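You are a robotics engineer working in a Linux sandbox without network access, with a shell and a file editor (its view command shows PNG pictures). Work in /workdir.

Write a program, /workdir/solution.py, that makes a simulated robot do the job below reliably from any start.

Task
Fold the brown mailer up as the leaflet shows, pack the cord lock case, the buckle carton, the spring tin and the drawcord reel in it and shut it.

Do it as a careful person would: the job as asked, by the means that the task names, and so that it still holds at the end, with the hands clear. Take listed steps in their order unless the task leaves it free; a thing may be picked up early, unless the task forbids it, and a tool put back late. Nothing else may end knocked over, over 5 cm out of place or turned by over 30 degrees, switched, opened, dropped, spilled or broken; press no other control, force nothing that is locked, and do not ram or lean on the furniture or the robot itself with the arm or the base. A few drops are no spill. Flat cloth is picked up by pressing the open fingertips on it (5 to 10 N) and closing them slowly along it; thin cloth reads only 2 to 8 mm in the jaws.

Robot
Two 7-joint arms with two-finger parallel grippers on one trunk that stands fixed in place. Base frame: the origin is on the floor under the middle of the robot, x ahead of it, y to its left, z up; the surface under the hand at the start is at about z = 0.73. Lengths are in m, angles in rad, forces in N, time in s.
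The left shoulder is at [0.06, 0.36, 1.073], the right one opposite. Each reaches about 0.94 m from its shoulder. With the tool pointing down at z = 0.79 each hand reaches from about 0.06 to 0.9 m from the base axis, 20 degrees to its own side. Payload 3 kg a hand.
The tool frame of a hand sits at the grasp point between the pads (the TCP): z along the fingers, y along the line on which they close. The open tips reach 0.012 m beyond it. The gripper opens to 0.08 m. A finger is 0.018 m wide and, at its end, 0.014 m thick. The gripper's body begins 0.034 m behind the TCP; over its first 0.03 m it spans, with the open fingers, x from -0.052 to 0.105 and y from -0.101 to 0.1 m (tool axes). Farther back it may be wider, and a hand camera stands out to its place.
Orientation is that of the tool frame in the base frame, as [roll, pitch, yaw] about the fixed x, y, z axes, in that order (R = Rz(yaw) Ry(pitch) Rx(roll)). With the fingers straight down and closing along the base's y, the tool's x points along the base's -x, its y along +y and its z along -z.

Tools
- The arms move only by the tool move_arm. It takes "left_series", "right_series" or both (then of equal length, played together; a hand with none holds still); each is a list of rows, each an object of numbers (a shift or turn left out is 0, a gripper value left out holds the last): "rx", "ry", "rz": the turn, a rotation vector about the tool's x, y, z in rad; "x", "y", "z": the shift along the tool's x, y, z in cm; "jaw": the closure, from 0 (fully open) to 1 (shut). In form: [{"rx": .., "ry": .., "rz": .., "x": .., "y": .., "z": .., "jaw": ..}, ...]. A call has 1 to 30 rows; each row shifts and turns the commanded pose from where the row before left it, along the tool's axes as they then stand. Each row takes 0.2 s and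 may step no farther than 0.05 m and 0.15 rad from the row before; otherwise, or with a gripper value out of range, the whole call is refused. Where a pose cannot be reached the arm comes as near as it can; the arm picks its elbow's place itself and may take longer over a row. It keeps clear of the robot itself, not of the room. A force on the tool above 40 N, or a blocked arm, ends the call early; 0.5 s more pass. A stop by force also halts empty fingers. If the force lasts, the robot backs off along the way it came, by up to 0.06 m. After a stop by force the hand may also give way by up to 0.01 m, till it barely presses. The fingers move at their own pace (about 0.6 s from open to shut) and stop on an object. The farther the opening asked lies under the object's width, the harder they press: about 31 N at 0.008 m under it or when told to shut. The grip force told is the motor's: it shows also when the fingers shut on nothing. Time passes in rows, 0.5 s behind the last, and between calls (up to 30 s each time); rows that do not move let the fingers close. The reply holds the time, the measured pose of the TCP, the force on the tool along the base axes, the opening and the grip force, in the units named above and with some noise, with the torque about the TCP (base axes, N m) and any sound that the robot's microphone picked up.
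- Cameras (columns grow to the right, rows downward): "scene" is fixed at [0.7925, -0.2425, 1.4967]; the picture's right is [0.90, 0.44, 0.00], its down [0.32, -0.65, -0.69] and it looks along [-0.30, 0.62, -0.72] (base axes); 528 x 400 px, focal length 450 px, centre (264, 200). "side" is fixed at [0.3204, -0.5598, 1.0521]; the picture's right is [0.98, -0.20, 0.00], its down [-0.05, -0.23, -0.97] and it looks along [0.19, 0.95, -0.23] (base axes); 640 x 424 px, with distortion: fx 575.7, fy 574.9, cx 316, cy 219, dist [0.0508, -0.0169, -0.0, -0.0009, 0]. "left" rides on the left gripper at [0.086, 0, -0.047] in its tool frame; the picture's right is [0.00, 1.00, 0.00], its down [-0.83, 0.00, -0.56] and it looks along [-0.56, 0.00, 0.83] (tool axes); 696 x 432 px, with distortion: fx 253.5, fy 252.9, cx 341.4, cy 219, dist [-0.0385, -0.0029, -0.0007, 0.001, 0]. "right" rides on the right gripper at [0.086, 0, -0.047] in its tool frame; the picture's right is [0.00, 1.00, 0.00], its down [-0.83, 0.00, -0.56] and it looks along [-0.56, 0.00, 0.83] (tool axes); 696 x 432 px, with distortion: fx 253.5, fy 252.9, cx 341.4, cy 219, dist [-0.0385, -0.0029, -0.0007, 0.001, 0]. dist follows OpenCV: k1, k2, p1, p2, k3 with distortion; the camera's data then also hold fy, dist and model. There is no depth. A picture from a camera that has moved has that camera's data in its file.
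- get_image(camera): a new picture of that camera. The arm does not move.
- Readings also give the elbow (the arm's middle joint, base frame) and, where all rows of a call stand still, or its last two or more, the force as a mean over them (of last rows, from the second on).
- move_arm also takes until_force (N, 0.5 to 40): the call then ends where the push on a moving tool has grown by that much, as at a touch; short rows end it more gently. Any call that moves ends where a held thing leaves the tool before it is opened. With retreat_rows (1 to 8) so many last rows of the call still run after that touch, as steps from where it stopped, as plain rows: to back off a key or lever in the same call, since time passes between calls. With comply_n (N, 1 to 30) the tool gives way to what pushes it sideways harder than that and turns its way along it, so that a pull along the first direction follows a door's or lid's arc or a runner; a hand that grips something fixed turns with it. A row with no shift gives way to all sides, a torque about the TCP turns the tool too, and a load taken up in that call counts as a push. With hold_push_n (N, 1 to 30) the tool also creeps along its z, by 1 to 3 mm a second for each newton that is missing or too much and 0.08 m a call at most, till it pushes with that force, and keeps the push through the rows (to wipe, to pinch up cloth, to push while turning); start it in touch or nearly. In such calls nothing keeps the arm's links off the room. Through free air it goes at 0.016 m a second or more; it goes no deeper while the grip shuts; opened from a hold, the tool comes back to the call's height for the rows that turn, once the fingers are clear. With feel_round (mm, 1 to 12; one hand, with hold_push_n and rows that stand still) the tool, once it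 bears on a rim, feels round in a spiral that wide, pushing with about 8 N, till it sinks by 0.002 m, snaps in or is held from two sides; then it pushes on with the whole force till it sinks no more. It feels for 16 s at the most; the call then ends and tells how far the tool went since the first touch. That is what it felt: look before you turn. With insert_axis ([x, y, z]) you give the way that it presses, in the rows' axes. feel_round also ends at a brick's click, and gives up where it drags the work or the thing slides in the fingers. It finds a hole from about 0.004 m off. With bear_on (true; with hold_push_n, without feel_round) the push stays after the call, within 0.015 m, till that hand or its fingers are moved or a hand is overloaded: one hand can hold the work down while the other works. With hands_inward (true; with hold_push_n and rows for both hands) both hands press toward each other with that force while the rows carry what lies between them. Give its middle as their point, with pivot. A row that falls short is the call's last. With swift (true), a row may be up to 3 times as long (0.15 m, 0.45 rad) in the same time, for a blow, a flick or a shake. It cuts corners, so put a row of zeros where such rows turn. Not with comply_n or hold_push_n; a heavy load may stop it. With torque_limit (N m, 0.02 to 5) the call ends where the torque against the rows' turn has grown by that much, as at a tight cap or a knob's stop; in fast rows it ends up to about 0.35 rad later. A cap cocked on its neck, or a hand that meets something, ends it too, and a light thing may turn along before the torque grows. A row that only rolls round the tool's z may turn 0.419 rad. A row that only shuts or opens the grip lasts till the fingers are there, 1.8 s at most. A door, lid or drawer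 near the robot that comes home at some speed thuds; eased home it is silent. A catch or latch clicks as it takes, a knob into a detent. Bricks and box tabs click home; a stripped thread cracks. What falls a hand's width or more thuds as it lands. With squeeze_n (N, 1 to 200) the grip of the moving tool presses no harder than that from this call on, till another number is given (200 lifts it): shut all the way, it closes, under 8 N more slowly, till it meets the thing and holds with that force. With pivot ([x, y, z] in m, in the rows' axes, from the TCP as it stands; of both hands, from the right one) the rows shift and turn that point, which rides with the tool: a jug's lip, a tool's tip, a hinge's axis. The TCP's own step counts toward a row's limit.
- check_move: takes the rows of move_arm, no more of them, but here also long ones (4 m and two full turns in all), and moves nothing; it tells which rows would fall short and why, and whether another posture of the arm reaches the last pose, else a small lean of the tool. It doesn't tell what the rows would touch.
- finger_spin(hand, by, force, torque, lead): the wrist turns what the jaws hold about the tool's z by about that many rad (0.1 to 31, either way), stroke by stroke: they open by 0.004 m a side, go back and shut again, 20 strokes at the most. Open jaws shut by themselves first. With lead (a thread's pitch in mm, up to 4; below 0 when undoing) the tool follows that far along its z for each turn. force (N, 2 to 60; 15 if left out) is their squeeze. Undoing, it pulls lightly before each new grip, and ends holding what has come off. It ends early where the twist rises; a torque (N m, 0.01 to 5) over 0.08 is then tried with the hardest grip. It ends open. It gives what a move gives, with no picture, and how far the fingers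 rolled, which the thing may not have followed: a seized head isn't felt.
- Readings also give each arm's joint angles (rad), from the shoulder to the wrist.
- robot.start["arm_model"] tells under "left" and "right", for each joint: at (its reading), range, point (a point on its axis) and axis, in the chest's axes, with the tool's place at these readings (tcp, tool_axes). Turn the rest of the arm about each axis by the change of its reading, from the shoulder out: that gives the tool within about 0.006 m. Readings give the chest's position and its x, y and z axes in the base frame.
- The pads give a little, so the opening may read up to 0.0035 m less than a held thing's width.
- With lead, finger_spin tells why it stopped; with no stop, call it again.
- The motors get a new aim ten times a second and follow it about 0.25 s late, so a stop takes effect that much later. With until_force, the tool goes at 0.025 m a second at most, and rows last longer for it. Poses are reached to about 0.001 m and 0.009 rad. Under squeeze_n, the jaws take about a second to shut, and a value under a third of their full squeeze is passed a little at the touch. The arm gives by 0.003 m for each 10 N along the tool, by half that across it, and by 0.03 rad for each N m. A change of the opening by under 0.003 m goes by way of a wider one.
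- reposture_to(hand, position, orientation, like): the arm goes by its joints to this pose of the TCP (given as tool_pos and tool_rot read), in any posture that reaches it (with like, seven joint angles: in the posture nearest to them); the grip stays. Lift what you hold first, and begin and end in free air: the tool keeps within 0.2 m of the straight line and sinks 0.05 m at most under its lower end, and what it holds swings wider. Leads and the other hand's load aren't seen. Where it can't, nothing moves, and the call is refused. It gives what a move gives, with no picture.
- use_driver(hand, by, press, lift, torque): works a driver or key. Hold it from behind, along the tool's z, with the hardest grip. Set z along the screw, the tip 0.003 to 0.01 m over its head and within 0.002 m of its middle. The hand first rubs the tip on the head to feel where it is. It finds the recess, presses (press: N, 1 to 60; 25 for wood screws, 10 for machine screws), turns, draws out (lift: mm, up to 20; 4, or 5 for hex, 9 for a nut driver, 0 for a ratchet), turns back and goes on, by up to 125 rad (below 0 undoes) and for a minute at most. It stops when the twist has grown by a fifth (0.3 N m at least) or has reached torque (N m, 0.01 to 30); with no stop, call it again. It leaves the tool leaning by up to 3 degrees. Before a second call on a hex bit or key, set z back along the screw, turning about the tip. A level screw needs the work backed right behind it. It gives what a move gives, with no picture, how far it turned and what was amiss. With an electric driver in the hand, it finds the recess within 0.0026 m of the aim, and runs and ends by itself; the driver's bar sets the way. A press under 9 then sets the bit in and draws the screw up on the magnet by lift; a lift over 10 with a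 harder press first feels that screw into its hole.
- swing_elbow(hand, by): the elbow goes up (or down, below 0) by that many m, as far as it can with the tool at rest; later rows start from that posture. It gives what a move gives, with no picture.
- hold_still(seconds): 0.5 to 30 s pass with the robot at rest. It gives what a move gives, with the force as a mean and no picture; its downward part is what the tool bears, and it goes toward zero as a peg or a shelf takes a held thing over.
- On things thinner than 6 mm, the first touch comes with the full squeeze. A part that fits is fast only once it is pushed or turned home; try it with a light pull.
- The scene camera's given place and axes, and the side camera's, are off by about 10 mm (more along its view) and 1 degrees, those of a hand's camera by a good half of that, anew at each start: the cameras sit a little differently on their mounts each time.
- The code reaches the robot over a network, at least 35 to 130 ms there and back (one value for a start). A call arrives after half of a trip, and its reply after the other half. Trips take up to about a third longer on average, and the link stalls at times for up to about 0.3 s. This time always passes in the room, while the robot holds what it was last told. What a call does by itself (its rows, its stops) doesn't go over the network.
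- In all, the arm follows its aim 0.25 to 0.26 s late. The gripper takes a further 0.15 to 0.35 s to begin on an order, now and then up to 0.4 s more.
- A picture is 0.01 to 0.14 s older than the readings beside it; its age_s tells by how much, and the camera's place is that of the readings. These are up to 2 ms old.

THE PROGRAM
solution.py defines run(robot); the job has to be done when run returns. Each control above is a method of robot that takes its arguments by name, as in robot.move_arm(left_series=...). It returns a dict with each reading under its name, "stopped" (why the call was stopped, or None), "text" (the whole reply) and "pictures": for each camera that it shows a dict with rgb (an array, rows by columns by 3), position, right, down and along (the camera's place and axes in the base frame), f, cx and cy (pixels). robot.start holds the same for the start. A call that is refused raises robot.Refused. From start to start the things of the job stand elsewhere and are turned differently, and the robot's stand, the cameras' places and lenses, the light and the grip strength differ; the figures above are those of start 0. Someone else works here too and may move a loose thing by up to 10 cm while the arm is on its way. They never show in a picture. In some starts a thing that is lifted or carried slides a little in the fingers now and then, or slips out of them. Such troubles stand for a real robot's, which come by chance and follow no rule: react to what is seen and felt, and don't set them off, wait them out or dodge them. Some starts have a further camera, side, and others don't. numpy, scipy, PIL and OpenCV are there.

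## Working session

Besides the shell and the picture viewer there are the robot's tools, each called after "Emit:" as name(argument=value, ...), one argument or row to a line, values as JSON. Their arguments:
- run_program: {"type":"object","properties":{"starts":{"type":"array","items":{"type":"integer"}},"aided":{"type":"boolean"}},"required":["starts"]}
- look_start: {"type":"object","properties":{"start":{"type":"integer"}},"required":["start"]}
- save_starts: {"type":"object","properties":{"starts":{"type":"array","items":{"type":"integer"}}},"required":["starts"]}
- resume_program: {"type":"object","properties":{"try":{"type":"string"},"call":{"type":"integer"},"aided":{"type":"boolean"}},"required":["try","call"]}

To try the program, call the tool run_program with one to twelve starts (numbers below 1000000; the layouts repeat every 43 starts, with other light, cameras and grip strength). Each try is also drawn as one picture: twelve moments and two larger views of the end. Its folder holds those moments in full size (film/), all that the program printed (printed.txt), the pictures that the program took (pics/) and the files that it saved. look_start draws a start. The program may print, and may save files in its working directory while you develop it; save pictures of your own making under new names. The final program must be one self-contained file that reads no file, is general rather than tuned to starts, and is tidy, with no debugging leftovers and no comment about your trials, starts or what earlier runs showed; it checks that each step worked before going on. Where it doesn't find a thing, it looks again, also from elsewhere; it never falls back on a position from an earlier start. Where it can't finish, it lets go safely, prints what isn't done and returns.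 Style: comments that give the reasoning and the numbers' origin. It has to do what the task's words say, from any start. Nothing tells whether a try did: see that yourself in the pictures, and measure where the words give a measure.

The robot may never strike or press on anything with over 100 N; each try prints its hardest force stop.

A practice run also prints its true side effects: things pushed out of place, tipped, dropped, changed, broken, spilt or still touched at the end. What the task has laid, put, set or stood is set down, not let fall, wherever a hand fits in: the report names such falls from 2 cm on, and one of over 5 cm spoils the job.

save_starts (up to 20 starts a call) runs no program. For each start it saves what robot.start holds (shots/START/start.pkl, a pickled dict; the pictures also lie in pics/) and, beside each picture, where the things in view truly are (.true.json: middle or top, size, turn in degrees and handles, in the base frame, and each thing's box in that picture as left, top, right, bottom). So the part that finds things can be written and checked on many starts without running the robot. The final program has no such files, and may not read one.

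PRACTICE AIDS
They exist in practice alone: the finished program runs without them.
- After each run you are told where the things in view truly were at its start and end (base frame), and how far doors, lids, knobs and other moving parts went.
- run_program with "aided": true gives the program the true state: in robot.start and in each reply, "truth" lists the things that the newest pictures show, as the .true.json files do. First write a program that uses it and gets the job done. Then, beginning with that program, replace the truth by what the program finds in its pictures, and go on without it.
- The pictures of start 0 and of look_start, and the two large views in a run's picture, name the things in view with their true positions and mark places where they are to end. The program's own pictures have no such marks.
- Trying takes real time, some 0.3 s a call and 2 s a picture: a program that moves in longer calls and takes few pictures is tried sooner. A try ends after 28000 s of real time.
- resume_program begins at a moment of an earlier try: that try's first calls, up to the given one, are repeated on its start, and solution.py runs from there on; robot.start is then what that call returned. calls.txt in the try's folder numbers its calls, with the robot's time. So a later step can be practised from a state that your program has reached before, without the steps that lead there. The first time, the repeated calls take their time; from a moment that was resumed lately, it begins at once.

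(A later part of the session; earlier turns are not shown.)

```bash
cd /workdir; cat src/g_fold.py
```

```text
# ---------------------------------------------------------------- raising the front and back walls
# A crease springs back: bent to an angle, it comes to rest at about 0.6 of what that angle has over 14 degrees.
# So whatever has to stay up by itself is bent well beyond its place. Waypoints are in the mailer's frame.

def turned_round(way):
    """The same waypoints with the camera on the other side of the fingers."""
    return [(w[0], w[1] @ np.diag([-1.0, -1.0, 1.0]), *w[2:]) for w in way]


def variants():
    """The ways of doing a thing from either side, with the camera either way round."""
    return [lambda way, side=side, turn=turn: turn(on_side(side, way)) for side in (1, -1) for turn in (list, turned_round)]


def tip_corners(opening=0):
    """The corners of the fingertips' end, in the tool frame."""
    return np.array([(x, side * (13.5 + opening / 2), TIP) for x in (-9, 9) for side in (-1, 1)])


def wedge(turn, roll, tilt, y, z):
    """The fingertips, 36 mm apart, before the front wall, with their foremost corner at y and their lowest at z."""
    R = rot(X, tilt) @ rot(Y, roll) @ rot(Z, turn) @ down(-Y)
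    corners = tip_corners(36) @ R.T
    return vec(48, y - corners[:, 1].max(), z - corners[:, 2].min()), R, 36


def raise_front(bot):
    """One hand holds the blank down; the other works its fingertips under the front wall's edge.

    The fingertips are too blunt to slip under card that lies flat. So one is pressed against the edge (at
    y = -113) and carries it up by 12 mm as the hand rolls; the hand then swivels the other in below it.
    """
    if bot.state.get('front', 0) > 40:
        return
    start = wedge(-5, 0, 2, -124, 20)
    wriggle = [wedge(*w) for w in ((-5, 5, 3, -109.5, 0), (-5, 11, 5, -108.5, 0), (0, 12, 6, -108, 0), (6, 12, 7, -107, 0),
                                   (6, 8, 15, -105.5, 0), (5, 3, 24, -104, 0), (2, 0, 25, -102, 3))]
    push = [wedge(0, 0, 25, -55.5 - 48 * cos(a) - HALF_CARD * sin(a), 48 * sin(a) - 7.6) for a in range(20, 106, 5)]
    work = [start, *wriggle, push[8], push[-1], moved(push[2], y=-30, z=10)]
    # The holding fingertips touch at z = 18; 7 mm more give about 20 N. The hand keeps behind the rising wall.
    holds = [turn([(vec(x, y, z), lean(away, 25) @ down(away), 60) for z in (50, 23, 11)]) for x, y, away in
             ((35, 35, Y), (-40, 35, Y), (-60, 28, Y - X), (60, 28, Y + X), (-30, 66, -X), (-75, 66, -X), (80, 66, X))
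             for turn in (list, turned_round)]
    options = []
    for worker, holder in OTHER.items():
        bot.set_frame(worker, bot.state)
        bot.set_frame(holder, bot.state)
        for variant in variants():
            q, cost = bot.plan(worker, variant(work))
            if cost < UNREACHABLE:
                swept = bot.arm[worker].balls(q)
                options += [(cost + bot.plan(holder, variant(hold), None, swept)[1], worker, variant, variant(hold), swept)
                            for hold in holds]
    if not options:
        raise Trouble('the front wall is out of reach')
    _, worker, variant, hold, swept = min(options, key=lambda option: option[0])
    bot.info = worker, round(_), hold[0][0][:2]
    holder = OTHER[worker]
    bot.approach(holder, hold, swept)
    bot.go(holder, hold[1:2], step=15)
    bot.holding[holder] = 'base'
    bot.go(holder, hold[2:] * 2, step=4)
    bot.approach(worker, variant(work))
    bot.go(worker, variant([wedge(-5, 0, 2, -121, 4)]), step=8)
    bot.go(worker, variant([wedge(-5, 0, 2, -120, 0)] * 2 + [wedge(-5, 0, 2, -109.5, 0)]), step=2, again=0)
    # Where the edge is as seen, it holds the hand back by 3 mm; the rest is what the look was off by.
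    off = bot.short(worker)[1] + 3
    for _ in range(3):
        if off < 1.2:
            break
        bot.shift(worker, 2 * Y, step=2, again=0)
        wriggle = [moved(w, y=2) for w in wriggle]
        off = bot.short(worker)[1] + 3
    bot.go(worker, variant([moved(w, y=off) for w in wriggle]), step=1.5, turn=0.035, again=0)
    bot.go(worker, variant(push), step=6)
    bot.wait(3)
    bot.go(worker, variant(push[::-3] + [moved(push[2], y=-30, z=10)]), step=15)
    bot.rise(worker)
    bot.check(worker, {'front': (55, 35, 80)})
    bot.park(worker)
    bot.release(holder)
    bot.rise(holder)


def front_grip(angle, lift=0, opening=None, up=50, x=63, tilt=25):
    """The jaws on the front wall, which stands at this angle; the hand leans outward along the wall."""
    Q = rot(X, 90 - angle)
    return vec(x, -55.5, HALF_CARD + lift) + Q @ Z * up, Q @ lean(X, tilt) @ down(X), opening


def rocked(state, way):
    """Waypoints on the front wall, where the lid's weight has rocked the base up about the back crease."""
    Q, hinge = rot(X, -state.get('base', 0)), vec(0, 55.5, HALF_CARD)
    return [(hinge + Q @ (p - hinge), Q @ R, opening) for p, R, opening in way]


def pinch(bot, hand, way, kind, leave_room=None):
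    """Comes in along the way's first two waypoints and shuts the jaws on the card."""
    bot.approach(hand, way, leave_room)
    bot.holding[hand] = kind
    bot.go(hand, way[1:2], step=15)
    bot.grip(hand, 0)
    still_pinched(bot, hand)


def still_pinched(bot, hand):
    if not 1.5 < bot.width(hand) < 8:
        raise Trouble(f'the {hand} hand has no hold of the {bot.holding[hand]}')


def carry_places(start, goal, step=20):
    """The places that the blank passes, turning about its middle (y = 80), which goes straight."""
    def middle(place):
        return vec(place['x'] - 80 * sin(place['yaw']), place['y'] + 80 * cos(place['yaw']))

    turn = wrap(goal['yaw'] - start['yaw'])
    places = []
    for share in np.linspace(0, 1, 2 + int(max(distance(start, goal), 4 * abs(turn)) / step)):
        (x, y), yaw = middle(start) + share * (middle(goal) - middle(start)), start['yaw'] + share * turn
        places.append({'x': x + 80 * sin(yaw), 'y': y - 80 * cos(yaw), 'yaw': yaw})
    return places


def bring(bot, goal):
    """Carries the mailer to the goal by its front wall, in two goes where one arm cannot turn it so far."""
    def way_of(hand, variant, tilt, places):
        angle = max(64, bot.state['front'])
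        # Lifted by 45 mm it clears what lies about; the tuck's end trails on the table.
        grips = variant([front_grip(a, lift, w, up, 58, tilt) for a, lift, w, up in
                         ((angle, 0, 44, 95), (angle, 0, 44, 49), (max(angle, 70), 45, 0, 49), (max(angle, 70), 0, 0, 49))])
        way = rocked(bot.state, grips[:2])
        for place, grip in [(place, grips[2]) for place in places] + [(places[-1], grips[3])]:
            R = rot(Z, place['yaw'])
            way.append(bot.to_frame(hand, (vec(place['x'], place['y'], TABLE) + R @ grip[0], R @ grip[1])))
        return way

    for _ in range(3):
        if near(bot.state, goal, 20, 6):
            return
        for hand in OTHER:
            bot.release(hand)
            bot.set_frame(hand, bot.state)
        whole = carry_places(bot.state, goal, 60)
        options = []
        for penalty, places in ((0, whole), (8, whole[:len(whole) // 2 + 1])):
            options += [(bot.plan(hand, way_of(hand, variant, tilt, places))[1] + penalty, hand, variant, tilt, places)
                        for hand in OTHER for variant in variants() for tilt in (0, 25)]
            cost, *best = min(options, key=lambda option: option[0])
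            if cost < 8:
                break
        hand, places = best[0], best[-1]
        pinch(bot, hand, way_of(*best), 'front wall')
        way = way_of(*best)
        bot.go(hand, way[2:-1], step=20, turn=0.1)
        bot.go(hand, way[-1:], step=12)
        bot.expect(places[-1])
        bot.release(hand)
        bot.rise(hand)
        bot.look([hand], {'front': 15})
    if not near(bot.state, goal, 20, 6):
        raise Trouble('the mailer is not at the place of work')


def tip_up_base(bot):
    """The back wall has no free edge to get under. So the lid is held down and the base is swung up about the
    back crease by the front wall; laid down again, it leaves the lid standing off the table."""
    def grip(angle, opening=None, up=48):
        return front_grip(angle, 0, opening, up, 55, 0)

    def tipped(angle):
        # The front wall leans back meanwhile, so that the hand can stay nearly upright.
        return moved(grip(angle + np.interp(angle, [0, 25, 65], [72, 50, 30])), y=111 * (1 - cos(angle)), z=111 * sin(angle))

    if bot.state.get('back', 0) > 12 and bot.state['front'] > 62:
        return
    bring(bot, bot.first_place)
    angle = max(64, bot.state['front'])
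    hold = [(vec(*p), lean(-X, 25) @ down(-X), 70) for p in
            ((-64, 165, 40), (-64, 165, 22), (-64, 165, 12), (-64, 165, 32), (-194, 165, 82), (-194, 125, 182))]
    work = rocked(bot.state, [grip(angle, 44, 95), grip(angle)]) + [tipped(25), tipped(50), tipped(65), grip(125)]
    bot.set_frame('right', bot.state)
    bot.approach('left', hold, bot.sweep('right', work))
    bot.holding['left'] = 'lid'
    bot.go('left', hold[1:2])
    bot.go('left', hold[2:3] * 2, step=4)
    pinch(bot, 'right', work, 'front wall')
    bot.expect({'base': 14, 'back': 14, 'lid': 5})
    bot.go('right', [tipped(a) for a in [*range(0, 65, 5), *range(65, 29, -5)]], step=12)
    bot.go('left', hold[3:])
    del bot.holding['left']
    bot.go('right', [tipped(a) for a in range(25, -1, -5)], step=12)
    still_pinched(bot, 'right')
    bot.go('right', [grip(a) for a in [*range(79, 126, 7), 125]])
    bot.wait(4)
    bot.go('right', [grip(a) for a in range(121, 71, -7)])
    bot.release('right')
    bot.rise('right')
    bot.check('right', {'front': (70, 62, 85), 'back': (18, 10, 40), 'base': (16, -5, 40)})


def raise_back(bot):
    """The left hand's fingers get under the tuck's end and push lid and back wall over; the right holds a flap down."""
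    def push(angle, reach, tilt, up=0):
        """The fingers' side, `up` mm from their end, at this reach from the back crease."""
        point = vec(np.interp(angle, [70, 110], [40, 0]), 55.5 + reach * cos(angle), reach * sin(angle))
        return touching(point, lean(Y, tilt) @ down(-Y), (9, 0, TIP - up), 0)

    def under_tuck(angle):
        # The tuck's end (217 mm out) is let slide down the fingers: friction then helps to lift it and cannot jam it.
        return push(angle, 217, np.interp(angle, [20, 60], [15, 33]), np.interp(angle - rest, [0, 8, 40], [30, 22, 15]))

    if bot.state['back'] > 65:
        return
    bring(bot, bot.first_place)
    # 12 mm below the touch, the holding fingers press with about 25 N.
    hold = [(vec(168, 0, z), lean(X, 18) @ down(X), 80) for z in (55, 20, 5.5)]
    bot.approach('right', hold)
    bot.holding['right'] = 'flap'
    bot.go('right', hold[1:2], step=12)
    bot.go('right', hold[2:] * 2, step=5)
    bot.expect({'base': 0})
    rest = bot.state['back'] + 0.73 * bot.state.get('lid', 0)
    way = [moved(under_tuck(rest), y=9, z=50), moved(under_tuck(rest), y=9)] + [under_tuck(a) for a in np.arange(rest + 8, 58, 8)]
    # The farther out they push, the more of the load is on the lid's crease, which must not give. So they slide
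    # inward as soon as the hand has room behind the lid, and again once its camera clears the tuck's end.
    inward = [push(*p) for p in ((62, 195, 38), (67, 165, 42), (75, 145, 40), (88, 140, 38), (100, 140, 38), (114, 140, 40),
                                 (110, 112, 43), (114, 90, 42), (124, 80, 37), (130, 80, 35), (136, 80, 35))]
    bot.approach('left', way + inward)
    bot.go('left', way[1:] + inward[:-1], step=18)
    bot.go('left', inward[-1:], step=5)
    bot.wait(12)
    bot.expect({'back': 74})
    bot.go('left', inward[::-1] + [push(55, 215, 20)], step=25)
    bot.rise('left')
    bot.release('right')
    bot.rise('right')
    bot.check('right', {'back': (76, 65, 90), 'lid': (4, -8, 14)})


# ---------------------------------------------------------------- ears and side walls
# Waypoints are written for the right side and mirrored for the left.

def lid_grip(hand, angle, lift=0, opening=None, out=0, bend=0):
    """The jaws on the lid's upper corner, the back wall standing at this angle."""
    Q, way_in = rot(X, angle + bend), unit([-1, -1, 0])
    crease = vec(0, 55.5, HALF_CARD + lift) + rot(X, angle) @ Y * 58
    return on_side(SIDE[hand], [(crease + Q @ (vec(74, 99.5, 0) - out * way_in), Q @ axes(way_in, -Z), opening)])[0]


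def hold_lid(bot, hand):
    """Takes the lid's corner, where the hand is out of the other's way, slides the mailer to the place of work
    and presses it down."""
    if bot.holding.get(hand) == 'lid':
        return
    if not near(bot.state, bot.place, 200, 15):
        bring(bot, bot.place)
    angle, bend = bot.state['back'], bot.state.get('lid', 0)
    bot.set_frame(hand, bot.state)
    way = [lid_grip(hand, angle, 0, 60, 70, bend), lid_grip(hand, angle, bend=bend)]
    shift = rot(Z, -bot.state['yaw']) @ vec(bot.place['x'] - bot.state['x'], bot.place['y'] - bot.state['y'], 0)
    pinch(bot, hand, way + [moved(lid_grip(hand, *p), *shift) for p in ((92, 0), (70, 85))], 'lid')
    if not near(bot.state, bot.place, 15, 4):
        bot.release(OTHER[hand])
        bot.set_frame(hand, bot.place)
        bot.go(hand, [lid_grip(hand, angle, 2, bend=bend)], step=15, turn=0.05)
        bot.expect(bot.place)
    bot.go(hand, [lid_grip(hand, angle, -4, bend=bend)], step=2)
    bot.go(hand, [lid_grip(hand, 82, -4)], step=6)
    bot.expect({'back': 82, 'lid': 0})


def back_ear_start(angle):
    """The rear finger's pad behind the back ear; the open jaws then reach round it."""
    out = rot(Z, -0.6 * max(angle, 0)) @ X
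    opening = np.interp(angle, [10, 50], [44, 26])
    point = vec(90, 59, 32) + rot(Z, -angle) @ vec(35, HALF_CARD, 0)
    return touching(point, lean(out, 22) @ down(out), (-9, -opening / 2, TIP), opening)


def back_ear_push(angle):
    """The inner finger of the open hand against the back ear, 38 mm from its crease."""
    along, normal = rot(Z, -angle) @ X, rot(Z, -angle) @ Y
    # The middle of the fingertip keeps this far from the card's middle.
    away = HALF_CARD + 7.5 * abs(normal[0]) + 9 * abs(normal[1])
    return touching(vec(90, 59, 30) + 38 * along + away * normal, lean(-Y, 15) @ down(-Y), (0, 47.5, TIP), 80)


def fold_back_ear(bot, hand):
    """Bends the ear to 145 degrees, so that it rests at 73. The wing above it leaves no room for a pinch."""
    start, push = back_ear_start, back_ear_push
    parts = [([moved(start(-12), 45, 0, 30), moved(start(-12), 30), start(-12)], 45),
             ([start(a) for a in range(0, 81, 10)], 10),
             ([start(a) for a in (60, 40, 20)] + [moved(start(20), 40, -10, 10), moved(start(20), 60, -20, 60),
                                                  moved(push(28), 35, -10, 50), moved(push(28), 30)], 45),
             ([push(a) for a in range(28, 149, 10)], 10),
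             ([push(a) for a in range(138, 57, -20)] + [moved(push(58), 20), moved(push(58), 20, -10, 48)], 45)]
    bot.approach(hand, on_side(SIDE[hand], [w for way, _ in parts for w in way[::2]]))
< truncated lines 300-359 >
...           for a in range(64, 95, 6)]
    bot.approach(hand, on_side(side, [moved(under[0], z=30)] + under + ramp[::3] + up[::2]))
    bot.go(holder, [holder_at(z) for z in (3, 20, 85)], step=20, turn=0.1)
    try:
        bot.go(hand, on_side(side, under), step=18)
        bot.together({holder: [holder_at(z) for z in lifts], hand: on_side(side, ramp)}, step=12)
    except Trouble:
        # What is held aloft is set down before it is let go of.
        bot.go(holder, [holder_at(0)], step=12, again=0)
        raise
    bot.go(hand, on_side(side, up), step=12)
    bot.wait(2)
    bot.go(hand, on_side(side, up[::-2] + [moved(up[0], 30)]), step=30)
    bot.rise(hand)
    bot.check(hand, {f'{hand} outer wall': (46, 30, 70)})
    still_pinched(bot, holder)


def prepare_side(bot, hand):
    """Folds in the ears of this hand's side, and leaves the side flap resting half raised."""
    holder = OTHER[hand]
    if bot.state.get(f'{hand} outer wall', 0) > 28:
        return
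    hold_lid(bot, holder)
    fold_ears(bot, hand)
    raise_flap(bot, hand)
    # If the lid has slid in the jaws, it is taken anew for the next step.
    if np.abs(bot.to_frame(holder, (vec(bot.state['x'], bot.state['y'], TABLE), np.eye(3)))[0]).max() > 5:
        bot.release(holder)


# ---------------------------------------------------------------- rolling the side walls in

def straddle(pad, z, opening, y=-12):
    """The jaws across the side wall, the inner pad at x = pad and the fingertips at z."""
    return vec(pad + opening / 2, y, z + TIP), down(-Y), opening


def corner_grip(x, y, z, opening, turn, tilt=0, roll=0):
    """The jaws aslant across the front corner, given by the outer finger's pad."""
    out, along = rot(Z, -turn) @ X, rot(Z, -turn) @ Y
    return touching(vec(x, y, z), lean(out, tilt) @ lean(-along, roll) @ down(-along), (0, -opening / 2, TIP), opening)


def flap_upright(bot, hand):
    """Waypoints from beside the resting flap till it stands nearly upright, with the hand turning meanwhile."""
    # The ears press the flap down as their walls are set upright. At 14 degrees the fingertips graze the table.
    angle = bot.state[f'{hand} outer wall']
    angle = 14 if angle < 36 else min(angle - 13, 50)
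    ramp = [flap_ramp(a, np.interp(a, [25, 45], [25, 35])) for a in np.linspace(angle, 60, 5)]
    return [moved(ramp[0], 25, 0, 40), moved(ramp[0], 25)] + ramp + [flap_peg(135, 91, 35, 30, -25)]


def wall_angles(hand, *angles):
    return dict(zip((f'{hand} outer wall', f'{hand} wall top', f'{hand} inner wall'), angles))


def is_curled(bot, hand):
    """Whether the flap has been rolled before and has sprung back."""
    return f'{hand} inner wall' in bot.state


def push_curled(bot, hand, y):
    """The outer finger pushes a curled flap upright; the inner one then comes over its end and presses it down."""
    way = [straddle(*p, y) for p in ((76, 90, 80), (76, 30, 80), (48, 40, 80), (30, 48, 80), (17, 52, 80),
                                     (47, 52, 50), (47, 44, 50), (47, 35, 50))]
    bot.approach(hand, on_side(SIDE[hand], way))
    bot.go(hand, on_side(SIDE[hand], way[1:5]), step=10)
    bot.go(hand, on_side(SIDE[hand], way[5:6] * 4 + way[6:]), step=5)


def hold_front_upright(bot, hand, tilt):
    angle = bot.state['front']
    pinch(bot, hand, on_side(SIDE[hand], [front_grip(angle, 0, 50, 100, 68, tilt), front_grip(angle, x=68, tilt=tilt)]),
          'front wall')
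    bot.go(hand, on_side(SIDE[hand], [front_grip(90, -3.5, x=68, tilt=tilt)] * 2), step=2)
    bot.expect({'front': 89})


def seat_wall(bot, hand, y):
    """Closes the jaws on the doubled wall and presses its top down with the palm till both tabs click home."""
    def both_pads(z, opening, x=90):
        return straddle(x - opening / 2, z, opening, y)

    def go(way, **options):
        bot.go(hand, on_side(SIDE[hand], way), **options)

    bot.clicks = 0
    go([straddle(*p, y) for p in ((52, 33, 45), (57, 28, 40), (62, 24, 35), (67, 22, 30), (72, 22, 24), (78, 22, 18))], step=4)
    go([both_pads(20, 14, 88)] * 2, step=6)
    # The wall is three cards thick, 9.4 mm. A hard grip would pry its top up.
    bot.holding[hand] = 'side wall'
    bot.grip(hand, 0, squeeze=10)
    if bot.width(hand) > 20:
        raise Trouble(f'the {hand} inner wall is jammed')
    if bot.holding[OTHER[hand]] == 'lid':
        # The front ear props the wall's top up unless the front wall is upright. The back ear is now
        # clamped in the doubled wall, so the other hand is free to change over.
        bot.expect({**wall_angles(hand, 90, 85, 95), 'front': 83, 'back': 87, 'lid': 3})
        try:
            hold_front_upright(bot, OTHER[hand], 20)
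        except (Trouble, bot.robot.Refused):
            hold_front_upright(bot, OTHER[hand], 27)
    # The tabs slip into their slots only while the wall is held loosely.
    for light in (9, 7, 4):
        bot.grip(hand, light)
        go([both_pads(12, light)], step=3)
        go([both_pads(9, light)] * 2, step=3)
        go([both_pads(9, 14)] * 3)
        go([straddle(70, 9, 30, y)] * 2 + [straddle(70, 25, 30, y)])
        if bot.clicks >= 2:
            break
        go([both_pads(20, 14, 88)] * 2, step=6)
        bot.grip(hand, 0)
    bot.park(OTHER[hand])
    bot.release(hand)
    bot.rise(hand)
    # Where clicks were missed, the look has to tell.
    if bot.clicks < 2:
        bot.check(hand, wall_angles(hand, (90, 80, 100), (86, 60, 120), (94, 60, 130)))
    bot.settle({**wall_angles(hand, 90, 88, 92), f'{hand} front ear': 90, f'{hand} back ear': 90})
    bot.look([hand])


def roll_wall(bot, hand, fold, y):
    """Lets fold() put the flap over the ears, then seats it. Let go of too soon, a flap springs back curled."""
    try:
        if is_curled(bot, hand):
            push_curled(bot, hand, y)
        else:
            fold(bot)
        seat_wall(bot, hand, y)
    except Trouble:
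        if is_curled(bot, hand):
            bot.expect({**wall_angles(hand, 42, 52, 62), **({'front': 68, 'back': 70} if hand == 'right' else {})})
        raise


def fold_right_flap(bot):
    """The ears fit under the wall's top only if the front and back walls stand upright. The left hand sets the
    back wall so; the right catches the front wall with its outer finger while the inner one folds the flap over."""
    up = flap_upright(bot, 'right') + [flap_peg(*p) for p in ((128, 93, 35, 60, -25), (120, 94, 32, 90, -28),
                                                              (107, 95, 26, 110, -30), (95, 96, 18, 125, -34))]
    catch = [corner_grip(120, -78, 76, 56, 55, 20, 4)] + [
        corner_grip(*p, 66, 70, 23, 12) for p in ((110, -90, 68), (100, -92, 58), (92, -90, 49), (92, -74, 49), (92, -54.5, 49))]
    fold = [corner_grip(*p) for p in ((93, -54, 48, 64, 60, 18, 12), (94, -53.5, 47, 60, 50, 11, 12), (95, -52.5, 43, 56, 43, 4, 8))]
    square = [corner_grip(*p) for p in ((97, -53, 42, 54, 25), (98, -50, 42, 52, 10), (98, -40, 40, 50, 0), (97, -22, 35, 50, 0))]
    bot.approach('right', up + catch + fold + square)
    bot.go('right', up[1:] + catch[:2], step=11)
    bot.go('left', [lid_grip('left', 92, -6, bend=-1)], step=8)
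    bot.go('right', catch[2:], step=8)
    bot.expect(wall_angles('right', 90, 90, 30))
    bot.go('right', fold, step=5, turn=0.08)
    bot.go('right', square, step=6, turn=0.1)


def fold_left_flap(bot):
    """The outer finger pushes the flap over, the inner one draws its end down inside."""
    up = flap_upright(bot, 'left') + [flap_peg(*p) for p in ((128, 93, 35, 60, -20), (120, 94, 32, 90, -12),
                                                             (107, 95, 26, 90, -12), (95, 96, 18, 90, -12))]
    over = [straddle(*p) for p in ((90, 98, 50), (72, 88, 50), (60, 76, 50), (50, 63, 55))]
    inside = [straddle(*p) for p in ((48, 50, 55), (47, 44, 50), (47, 35, 50))]
    bot.approach('left', on_side(-1, up + over + inside))
    bot.go('left', on_side(-1, up[1:]), step=12)
    bot.expect(wall_angles('left', 90, 90, 30))
    bot.go('left', on_side(-1, over), step=8)
    bot.go('left', on_side(-1, inside), step=5)


def roll_right(bot):
    if 'right inner wall' not in bot.settled:
        hold_lid(bot, 'left')
        if is_curled(bot, 'right'):
            bot.go('left', [lid_grip('left', 92, -6, bend=-1)], step=8)
            bot.expect({'back': 87, 'lid': 3})
        roll_wall(bot, 'right', fold_right_flap, -22)


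def roll_left(bot):
    """The right wall now keeps the back wall up."""
    if 'left inner wall' not in bot.settled:
        bot.release('left')
        bring(bot, bot.place)
        hold_front_upright(bot, 'right', 25)
        roll_wall(bot, 'left', fold_left_flap, -12)
    bot.settle({'front': 89, 'base': 0})


# ---------------------------------------------------------------- shutting the lid

def sideways(tilt=75):
    return lean(X, tilt) @ down(-X)


def hold_ledge(bot, hand):
    """Lays both fingers on a side wall's top (61 mm high) and presses with about 20 N. They spread as wide as
    that side's wing allows, so that the mailer cannot swivel."""
    y, opening = (-1, 76) if f'{hand} wing' in bot.settled else (-17, 50)

    def ledge(z):
        return touching(vec(91, y, 61 + z), sideways(79), (-9, 0, TIP), opening)

    if bot.holding.get(hand) == 'ledge':
        return
    way = on_side(SIDE[hand], [moved(ledge(30), 50), ledge(12), ledge(0), ledge(-8)])
    bot.approach(hand, way)
    bot.holding[hand] = 'ledge'
    bot.go(hand, way[1:3], step=25)
    bot.go(hand, way[3:] * 2, step=3)


def turn_tuck(bot, most, lid_rest):
    """The left hand pinches the tuck and turns it about its crease, while the lid gives way backward."""
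    def grip(lid, tuck, out=0, opening=None):
        R, Q = lean(X, 55) @ down(-X), rot(X, lid + tuck)
        return vec(0, 55.5, 59.5) + rot(X, lid) @ Z * 107.6 + Q @ (vec(62, 0, 35) - out * R[:, 2]), Q @ R, opening

    hold_ledge(bot, 'right')
    start = bot.state['back'] + bot.state['lid'] - 90, bot.state.get('tuck', 0)
    bent, rest = (-12, most), (lid_rest - 5, 50)
    pinch(bot, 'left', on_side(-1, [grip(*start, 50, 50), grip(*start), grip(*bent), grip(*rest, 60)]), 'tuck')
    bot.go('left', on_side(-1, [grip(*angles) for angles in
                                [*np.linspace(start, bent, 12), *[bent] * 4, *np.linspace(bent, rest, 7)]]))
    bot.grip('left', 24)
    bot.go('left', on_side(-1, [grip(*rest, 60)]))
    del bot.holding['left']
    bot.rise('left')
    bot.expect({'lid': lid_rest})
    bot.check('left', {'tuck': (46, 30, 70)})


def bend_tuck(bot):
    if bot.state.get('tuck', 0) < 30:
        bring(bot, bot.place)
        turn_tuck(bot, 100, 4)


def bend_wing(bot, hand):
    """A finger pushes the wing round from behind; the jaws then squeeze it flat on the lid, so that it rests at 93."""
    def push(angle):
        opening, reach = np.interp(angle, [30, 70, 90, 135], [10, 40, 40, 28]), np.interp(angle, [60, 90, 135], [40, 27, 32])
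        # The front finger pushes first, with its outer face; from 90 degrees on it pulls with its pad.
        spot = (9, -opening / 2 - np.interp(angle, [70, 90], [13.5, 0]), TIP)
        return touching(vec(82, 55.5, 120) + rot(Z, -angle) @ vec(reach, HALF_CARD, 0), sideways(), spot, opening)

    def go(way, **options):
        bot.go(hand, on_side(SIDE[hand], way), **options)

    if bot.state.get(f'{hand} wing', 0) > 84:
        return
    bring(bot, bot.place)
    hold_ledge(bot, OTHER[hand])
    behind = moved(push(-12), y=22)
    bot.approach(hand, on_side(SIDE[hand], [moved(behind, 40), behind, push(50), push(135)]))
    go([behind])
    go([push(a) for a in range(0, 91, 10)], step=8)
    go([push(a) for a in range(99, 136, 9)], step=6)
    (x, _, z), R, _ = moved(push(135), -3)
    go([(vec(x, 51, z), R, 18), (vec(x, 53, z), R, 10)])
    go([(vec(x, 54, z), R, 3)] * 6)
    go([(vec(x, 45, z), R, 50)] * 3 + [(vec(x + 90, 45, z), R, 50)])
    bot.rise(hand)
    bot.check(hand, {f'{hand} wing': (95, 84, 115)})
    bot.settle({f'{hand} wing': 95})


def shut_lid(bot):
    """The right hand's open jaws stand like a roof over the lid's front edge: the rear finger presses the lid
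    down while the front one steers the tuck in behind the front wall."""
    def on_lid(slope):
        point = vec(68, 55.5, 59.5) + rot(X, -slope) @ vec(0, -90, HALF_CARD)
        return touching(point, sideways(), (-9, -13.5, TIP), 0)

    def roof(slope, tuck, tilt):
        """The front pad on the tuck, 30 mm from its crease; opened so far that the rear fingertip meets the lid.
        As the push grows, the back wall gives way by 4.5 mm."""
        hinge, lid = vec(0, np.interp(tuck, [56, 98], [55.5, 60]), 59.5), rot(X, -slope)
        point = hinge + lid @ (-107.6 * Y + rot(X, tuck) @ vec(0, -30, HALF_CARD))
        opening = min(80, (HALF_CARD - (point - hinge) @ lid[:, 2]) / (rot(X, tilt)[:, 1] @ lid[:, 2]))
        return touching(point, lean(-Y, tilt) @ down(X), (0, opening / 2, TIP), opening)

    def flat(y, z, opening):
        """Upright, given by the rear pad."""
        return touching(vec(0, y, z), down(X), (0, -opening / 2, TIP), opening)

    if bot.state['lid'] < 18:
        bring(bot, bot.place)
    elif 40 < bot.state['lid'] < 70:
        # The tuck has missed and the lid has sprung back part way. The wings leave room for a turn to 90 degrees.
        turn_tuck(bot, 90, 27)
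    hold_ledge(bot, 'left')
    bot.release('right')
    if bot.state['lid'] < 18:
        # The lid is first pushed down from behind, so that it rests leaning forward.
        bot.approach('right', [moved(on_lid(98), 60), on_lid(98), on_lid(30)])
        bot.go('right', [on_lid(98)])
        bot.go('right', [on_lid(a) for a in range(90, 29, -5)], step=10)
        bot.go('right', [on_lid(a) for a in range(40, 71, 10)] + [moved(on_lid(70), 40, 0, 30)])
        bot.expect({'lid': 27})
    if bot.state['lid'] < 70:
        way = [roof(*r) for r in ((56, 46, 5), (48, 48, 5), (43, 56, 5), (40, 70, 5), (37, 85, 6), (35, 98, 7),
                                  (33, 110, 8), (29, 110, 11), (24, 108, 14), (20, 104, 16))]
        bot.approach('right', [moved(way[0], z=30)] + way)
        bot.go('right', way, step=5)
        # The rear finger keeps the lid down while the front one rises clear of the front wall.
        p, R, opening = way[-1]
        _, y, z = p + R @ vec(0, -opening / 2, TIP)
        bot.go('right', [flat(y, z - 2, opening + 4), flat(y, 64, opening + 8)], step=4, turn=0.06)
        bot.go('right', [flat(y, 100, 0), flat(-35, 100, 0), flat(-35, 80, 0)], step=15)
    else:
        bot.approach('right', [flat(-35, 110, 0), flat(-35, 60, 0)])
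    bot.go('right', [flat(-35, 59.5, 0)] * 2, step=4)
    bot.wait(2)
    bot.rise('right')
    bot.release('left')
    bot.rise('left')
    bot.expect({'lid': 90, 'tuck': 90})
    bot.look_from_both_sides()
    if abs(bot.state['lid'] - 90) > 6:
        raise Trouble('the lid has not stayed shut')
```

```bash
cd /workdir; sed -n 298,362p src/g_fold.py; cat src/h_run.py; cat src/e_bot.py
```

```text
             ([push(a) for a in range(138, 57, -20)] + [moved(push(58), 20), moved(push(58), 20, -10, 48)], 45)]
    bot.approach(hand, on_side(SIDE[hand], [w for way, _ in parts for w in way[::2]]))
    for way, step in parts:
        bot.go(hand, on_side(SIDE[hand], way), step=step)


def fold_front_ear(bot, hand):
    """Pinches the ear and turns it about its crease. A push would tip the front wall in and dig the ear into the flap."""
    def grip(angle, opening=None):
        turn = rot(X, 6) @ rot(Z, angle)  # the front wall is kept at 84 degrees, so that the ear rises as it turns
        return vec(90, -55.5, HALF_CARD) + turn @ vec(35, 0, 36), turn @ down(X), opening

    def way(turn):
        rest = bot.state.get(f'{hand} front ear', 0)
        astride = moved(grip(rest, 40), y=4 - 38 * cos(bot.state['front']))
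        return turn(on_side(SIDE[hand], [moved(astride, z=55), astride]
                            + [grip(a) for a in [*np.arange(rest, 142, 8), 142, 142, *range(134, 77, -8)]]
                            + [grip(76, 24)] * 3 + [moved(grip(76), z=55)]))

    bot.set_frame(hand, bot.state)
    turn = min((list, turned_round), key=lambda turn: bot.plan(hand, way(turn)[::3], bot.balls(OTHER[hand]))[1])
    pinch(bot, hand, way(turn), 'front ear')
    bot.go(hand, way(turn)[2:])
    del bot.holding[hand]


def fold_ears(bot, hand):
    for ear, fold in ((f'{hand} back ear', fold_back_ear), (f'{hand} front ear', fold_front_ear)):
        if ear not in bot.settled:
            fold(bot, hand)
            bot.rise(hand)
            bot.check(hand, {ear: (73, 55, 180)})
            bot.settle({ear: 73})


def flap_ramp(angle, tilt, y=-28):
    """The side of the shut fingers, 22 mm from their end, under the tip of the side flap (122 mm long)."""
    tip = vec(93.4, y, HALF_CARD) + rot(Y, -angle) @ vec(122, 0, -HALF_CARD)
    return touching(tip, lean(X, tilt) @ down(X), (-9, 0, TIP - 22), 0)


def flap_peg(x, z, tilt, turn, y):
    """The shut fingertips with their innermost corner at x and z."""
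    R = lean(X, tilt) @ down(rot(Z, -turn) @ X)
    corner = min(tip_corners() @ R.T, key=lambda corner: corner[0])
    return vec(x - corner[0], y, z - corner[2]), R, 0


def raise_flap(bot, hand):
    """The other hand lifts the mailer by 85 mm; this one gets under the side flap, which rises on it as the
    mailer comes down again, and pushes it upright."""
    def holder_at(lift):
        # Aloft, the back wall is let lean back, or the base would hang down.
        return lid_grip(holder, np.interp(lift, [0, 40], [78, 70]), lift)

    holder, side = OTHER[hand], SIDE[hand]
    lifts = vec(85, 80, 73, 65, 55, 45, 35, 25, 15, 7, 0, -3.5)
    heights = np.maximum(0, 0.92 * lifts)
    ramp = [moved(flap_ramp(np.degrees(np.arcsin((heights[0] - z) / 122)), 29, -15), 3, 0, z) for z in heights]
    under = [moved(ramp[0], 28, 0, 40), moved(ramp[0], 28), ramp[0]]
    up = [flap_ramp(a, 35) for a in (44, 50, 56)] + [flap_peg(95 + 98 * cos(a), HALF_CARD + 98 * sin(a), 35, 0, -28)
                                                    for a in range(64, 95, 6)]
    bot.approach(hand, on_side(side, [moved(under[0], z=30)] + under + ramp[::3] + up[::2]))
    bot.go(holder, [holder_at(z) for z in (3, 20, 85)], step=20, turn=0.1)
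    try:


# ---------------------------------------------------------------- the job

STEPS = [('finding the things', survey),
         ('making room', make_room),
         ('raising the front wall', raise_front),
         ('bending the back crease', tip_up_base),
         ('raising the back wall', raise_back),
         ('folding in the left ears', lambda bot: prepare_side(bot, 'left')),
         ('folding in the right ears', lambda bot: prepare_side(bot, 'right')),
         ('rolling in the right wall', roll_right),
         ('rolling in the left wall', roll_left),
         *[(f'packing the {name}', lambda bot, name=name: pack(bot, name)) for name in PACKING],
         ('bending the tuck', bend_tuck),
         ('bending the left wing', lambda bot: bend_wing(bot, 'left')),
         ('bending the right wing', lambda bot: bend_wing(bot, 'right')),
         ('shutting the lid', shut_lid)]
ATTEMPTS = 4


def achieve(bot, name, step):
    """Tries a step till its checks pass; before each new attempt the hands let go and the mailer is found anew."""
    for attempt in range(ATTEMPTS):
        try:
            if attempt and bot.place:
                bot.look_from_both_sides()
            step(bot)
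            return True
        except (Trouble, bot.robot.Refused) as trouble:
            print(f'{name}: {trouble}')
            bot.let_go()
    return False


def run(robot):
    bot = Bot(robot)
    for number, (name, step) in enumerate(STEPS):
        if not achieve(bot, name, step):
            print('Not done:', ', '.join(name for name, _ in STEPS[number:]))
            return
    print('The mailer is folded, packed and shut.')


# ---------------------------------------------------------------- hands and eyes together

ROOM = {'x': 0, 'y': 0, 'yaw': 0}  # the base frame, as a frame of work
FITS = 0.6  # a right fit has at least this share of the mailer's outline on an edge in the picture


def distance(a, b):
    return np.hypot(a['x'] - b['x'], a['y'] - b['y'])


def near(a, b, reach, turn):
    return distance(a, b) < reach and abs(wrap(a['yaw'] - b['yaw'])) < turn


def fit_mailer(shots, state, loose, doubt):
    """The state that fits the shots, and how well. The loose creases may be 5 degrees off, those in doubt more."""
    spread = {**dict.fromkeys(loose, 5), 'x': 12, 'y': 12, 'yaw': 4, **doubt}
    fit = fine_fit(shots, state, spread)
    if doubt or fit[1] < 0.8:
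        # A wall that leans toward the camera looks much like one that leans away, so the state that is
        # expected stands unless another fits clearly better.
        other = fine_fit(shots, rough_fit(shots, state, {k: v / 2 for k, v in spread.items()}, 3)[0], spread)
        if other[1] > fit[1] + 0.03 or overlap(shots, other[0]) > overlap(shots, fit[0]) + 60:
            fit = other
    if fit[1] < FITS:
        # Someone may have moved it by 100 mm.
        shifts = range(-120, 121, 30)
        starts = [{**state, 'x': state['x'] + x, 'y': state['y'] + y, 'yaw': state['yaw'] + yaw}
                  for x in shifts for y in shifts for yaw in range(-45, 46, 15)]
        for start in sorted(starts, key=lambda start: -overlap(shots, start))[:3]:
            start = rough_fit(shots, start, {'x': 16, 'y': 16, 'yaw': 8}, 3)[0]
            fit = max(fit, fine_fit(shots, rough_fit(shots, start, spread, 3)[0], spread), key=lambda fit: fit[1])
    return fit


class Bot(Hands):
    """Keeps track of the mailer, the items and what each hand holds."""

    def __init__(self, robot):
        super().__init__(robot)
        self.mount = {hand: np.zeros(6) for hand in OTHER}
        self.state, self.items, self.holding, self.packed = None, {}, {}, []
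        self.settled = set()  # creases that are held in place or hidden, and so no longer looked for
        self.first_place = self.place = None

    def shot(self, hand, picture=None):
        picture = picture or self.robot.get_image(camera=hand)['pictures'][hand]
        (p, R), half = self.measured(hand), self.width(hand) / 2
        fingers = [(p + R @ vec(0, side * (half + y), z), radius)
                   for side in (-1, 1) for y, z, radius in ((7, 3, 19), (10, -14, 21), (14, -30, 24))]
        centres, radii = self.balls(OTHER[hand])
        return Shot(picture, self.mount[hand], fingers + list(zip(centres[0], radii)))

    def expect(self, values):
        self.state = {**self.state, **values}
        # A swing may sink by 50 mm, and the fingertips are to pass 20 mm above the card.
        self.high = max(200, in_room(CORNERS, self.state)[:, 2].max() - TABLE + TIP + 70)

    def settle(self, angles):
        self.expect(angles)
        self.settled.update(angles)

    def loose(self):
        return [name for name in self.state if name in PANELS and name not in self.settled]

    def look(self, hands, doubt=None):
        """Finds the mailer anew with these hands' cameras; their frames of work follow it."""
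        state, share = fit_mailer([self.shot(hand) for hand in hands], self.state, self.loose(), doubt or {})
        if share < FITS:
            raise Trouble('the mailer does not look as it should')
        self.expect(state)
        for hand in hands:
            self.set_frame(hand, state)

    def check(self, hand, creases):
        """Looks whether the creases rest as they should; each comes with its usual, least and greatest angle."""
        self.expect({name: angles[0] for name, angles in creases.items()})
        self.look([hand], {name: 30 for name in creases})
        for name, (_, least, greatest) in creases.items():
            if not least < self.state[name] < greatest:
                raise Trouble(f'the {name} stands at {self.state[name]:.0f} degrees')

    def clear_for(self, hand, way):
        """Parks the other hand if it is idle and in the way."""
        other = OTHER[hand]
        if other not in self.holding and self.plan(hand, way, self.balls(other))[1] > self.plan(hand, way)[1] + 1:
            self.park(other, self.sweep(hand, way))

    def approach(self, hand, way, leave_room=None):
        """Takes the hand to the way's start, with a last look from above it."""
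        self.release(hand)
        self.set_frame(hand, self.state)
        self.clear_for(hand, way)
        self.swing(hand, way, leave_room)
        before = self.state
        self.look([hand])
        if not near(before, self.state, 20, 6):
            raise Trouble('the mailer has moved')
        self.go(hand, way[:1])

    def park(self, hand, leave_room=None):
        """Draws the hand back to its own side."""
        self.release(hand)
        self.set_frame(hand, ROOM)
        y = min(480, self.room.wall - 150) if hand == 'left' else -380
        ways = [[(vec(x, y, z), down(camera))] for x, z, camera in ((320, 380, -X), (330, 560, -X), (640, 420, -X))]
        others = self.balls(OTHER[hand])
        self.swing(hand, min(ways, key=lambda way: self.plan(hand, way, others, leave_room)[1]), leave_room)

    def release(self, hand):
        """Takes the push off a held wall, opens and backs off along the fingers."""
        if self.holding.pop(hand, None):
            p, R = self.pose(hand)
            p, opening = p + 5 * Z, min(80, max(50, self.width(hand) + 14))
            self.go(hand, [(p, R, opening)] * 4 + [backed_off((p, R))], step=25)

    def let_go(self):
        """Frees both hands, whatever they were at."""
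        for hand in OTHER:
            try:
                if self.pose(hand)[0][2] < self.high - 1:
                    self.holding[hand] = 'something'
                self.release(hand)
                self.rise(hand)
            except (Trouble, self.robot.Refused):
                self.take_aim(OTHER)

    def look_from_both_sides(self):
        for hand in OTHER:
            self.set_frame(hand, self.place)
            way = on_side(SIDE[hand], [(vec(200, -10, 310), down(X))])
            self.clear_for(hand, way)
            self.swing(hand, way)
        self.look(OTHER, dict.fromkeys(self.loose(), 30))

    # ---- the items

    def table_area(self):
        return self.room.edge, 950, self.place['y'] - 150, self.room.wall

    def spot(self, name, shots, area):
        """Notes the item's place, if any of the shots shows it."""
        found = [find_item(name, shot, self.room, self.state, area) for shot in shots]
        found = [item for item in found if item]
        if found:
            self.items[name] = max(found, key=lambda item: item['score'])
        return bool(found)

    def search(self, name):
        """Looks for the item from one place after another."""
        self.release('left')
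        self.set_frame('left', ROOM)
        x, y = self.room.edge, self.room.wall
        for place, camera in (((x + 130, y - 200), -X), ((x + 300, y - 130), Y), ((x + 300, y - 300), -Y),
                              ((x + 130, y - 450), -X)):
            way = [(vec(*place, 310), down(camera))]
            self.clear_for('left', way)
            self.swing('left', way)
            if self.spot(name, [self.shot('left')], self.table_area()):
                return
        raise Trouble(f'the {name} is nowhere to be seen')


def survey(bot):
    """Finds the blank, the room and the items, and sets the hand cameras right.

    A camera's offset on its mount turns with the hand, so views from opposite sides tell it.
    """
    shots = [bot.shot(hand) for hand in OTHER]
    blank = find_blank(shots)
    if blank is None:
        raise Trouble('no blank in sight')
    bot.room = Room(shots, blank)
    middle = vec(blank['x'] - 54 * sin(blank['yaw']), blank['y'] + 54 * cos(blank['yaw']), 0)
    middle = np.minimum(middle, vec(min(510, bot.room.foot(middle[1]) - 200), 130, 0))  # within both arms' reach
    for hand, offset, camera in (('right', vec(0, 60, 310), Y), ('right', vec(0, -90, 220), -Y),
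                                 ('right', vec(-30, -300, 310), -Y), ('left', vec(0, 90, 220), Y),
                                 ('left', vec(0, -10, 310), -Y)):
        bot.set_frame(hand, ROOM)
        bot.swing(hand, [(middle + offset, down(camera))])
        shots.append(bot.shot(hand))
    bot.swing('left', [(vec(bot.room.edge + 150, bot.room.wall - 210, 310), down(-X))])
    shots.append(bot.shot('left'))
    blank, share = find_blank(shots[2:]) or blank, 0
    for _ in range(2):
        blank, share = fine_fit(shots, blank, {'x': 50, 'y': 50, 'yaw': 20}, list(bot.mount.values()))
    if share < 0.75:
        for mount in bot.mount.values():
            mount[:] = 0
        raise Trouble('the views of the blank do not agree')
    bot.state, bot.room = blank, Room(shots, blank)
    # The mailer is worked on with its lid away from the robot, 520 mm from the wall: that leaves the left arm
    # and the items their room. The arms have most play 490 mm ahead. Lying flat it needs 335 mm to the leaflet.
    y = bot.room.wall - 520
    foot = bot.room.foot(y + vec(-130, -60, 0, 60, 130)).min()
    x = min(max(490, bot.room.edge + 135), foot - 200)
    bot.place = {'x': x, 'y': y, 'yaw': -90}
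    bot.first_place = {**bot.place, 'x': min(max(420, bot.room.edge + 55), foot - 335)}
    for name in ITEMS:
        if not bot.spot(name, [shots[0], shots[-1]], bot.table_area()):
            bot.search(name)
```

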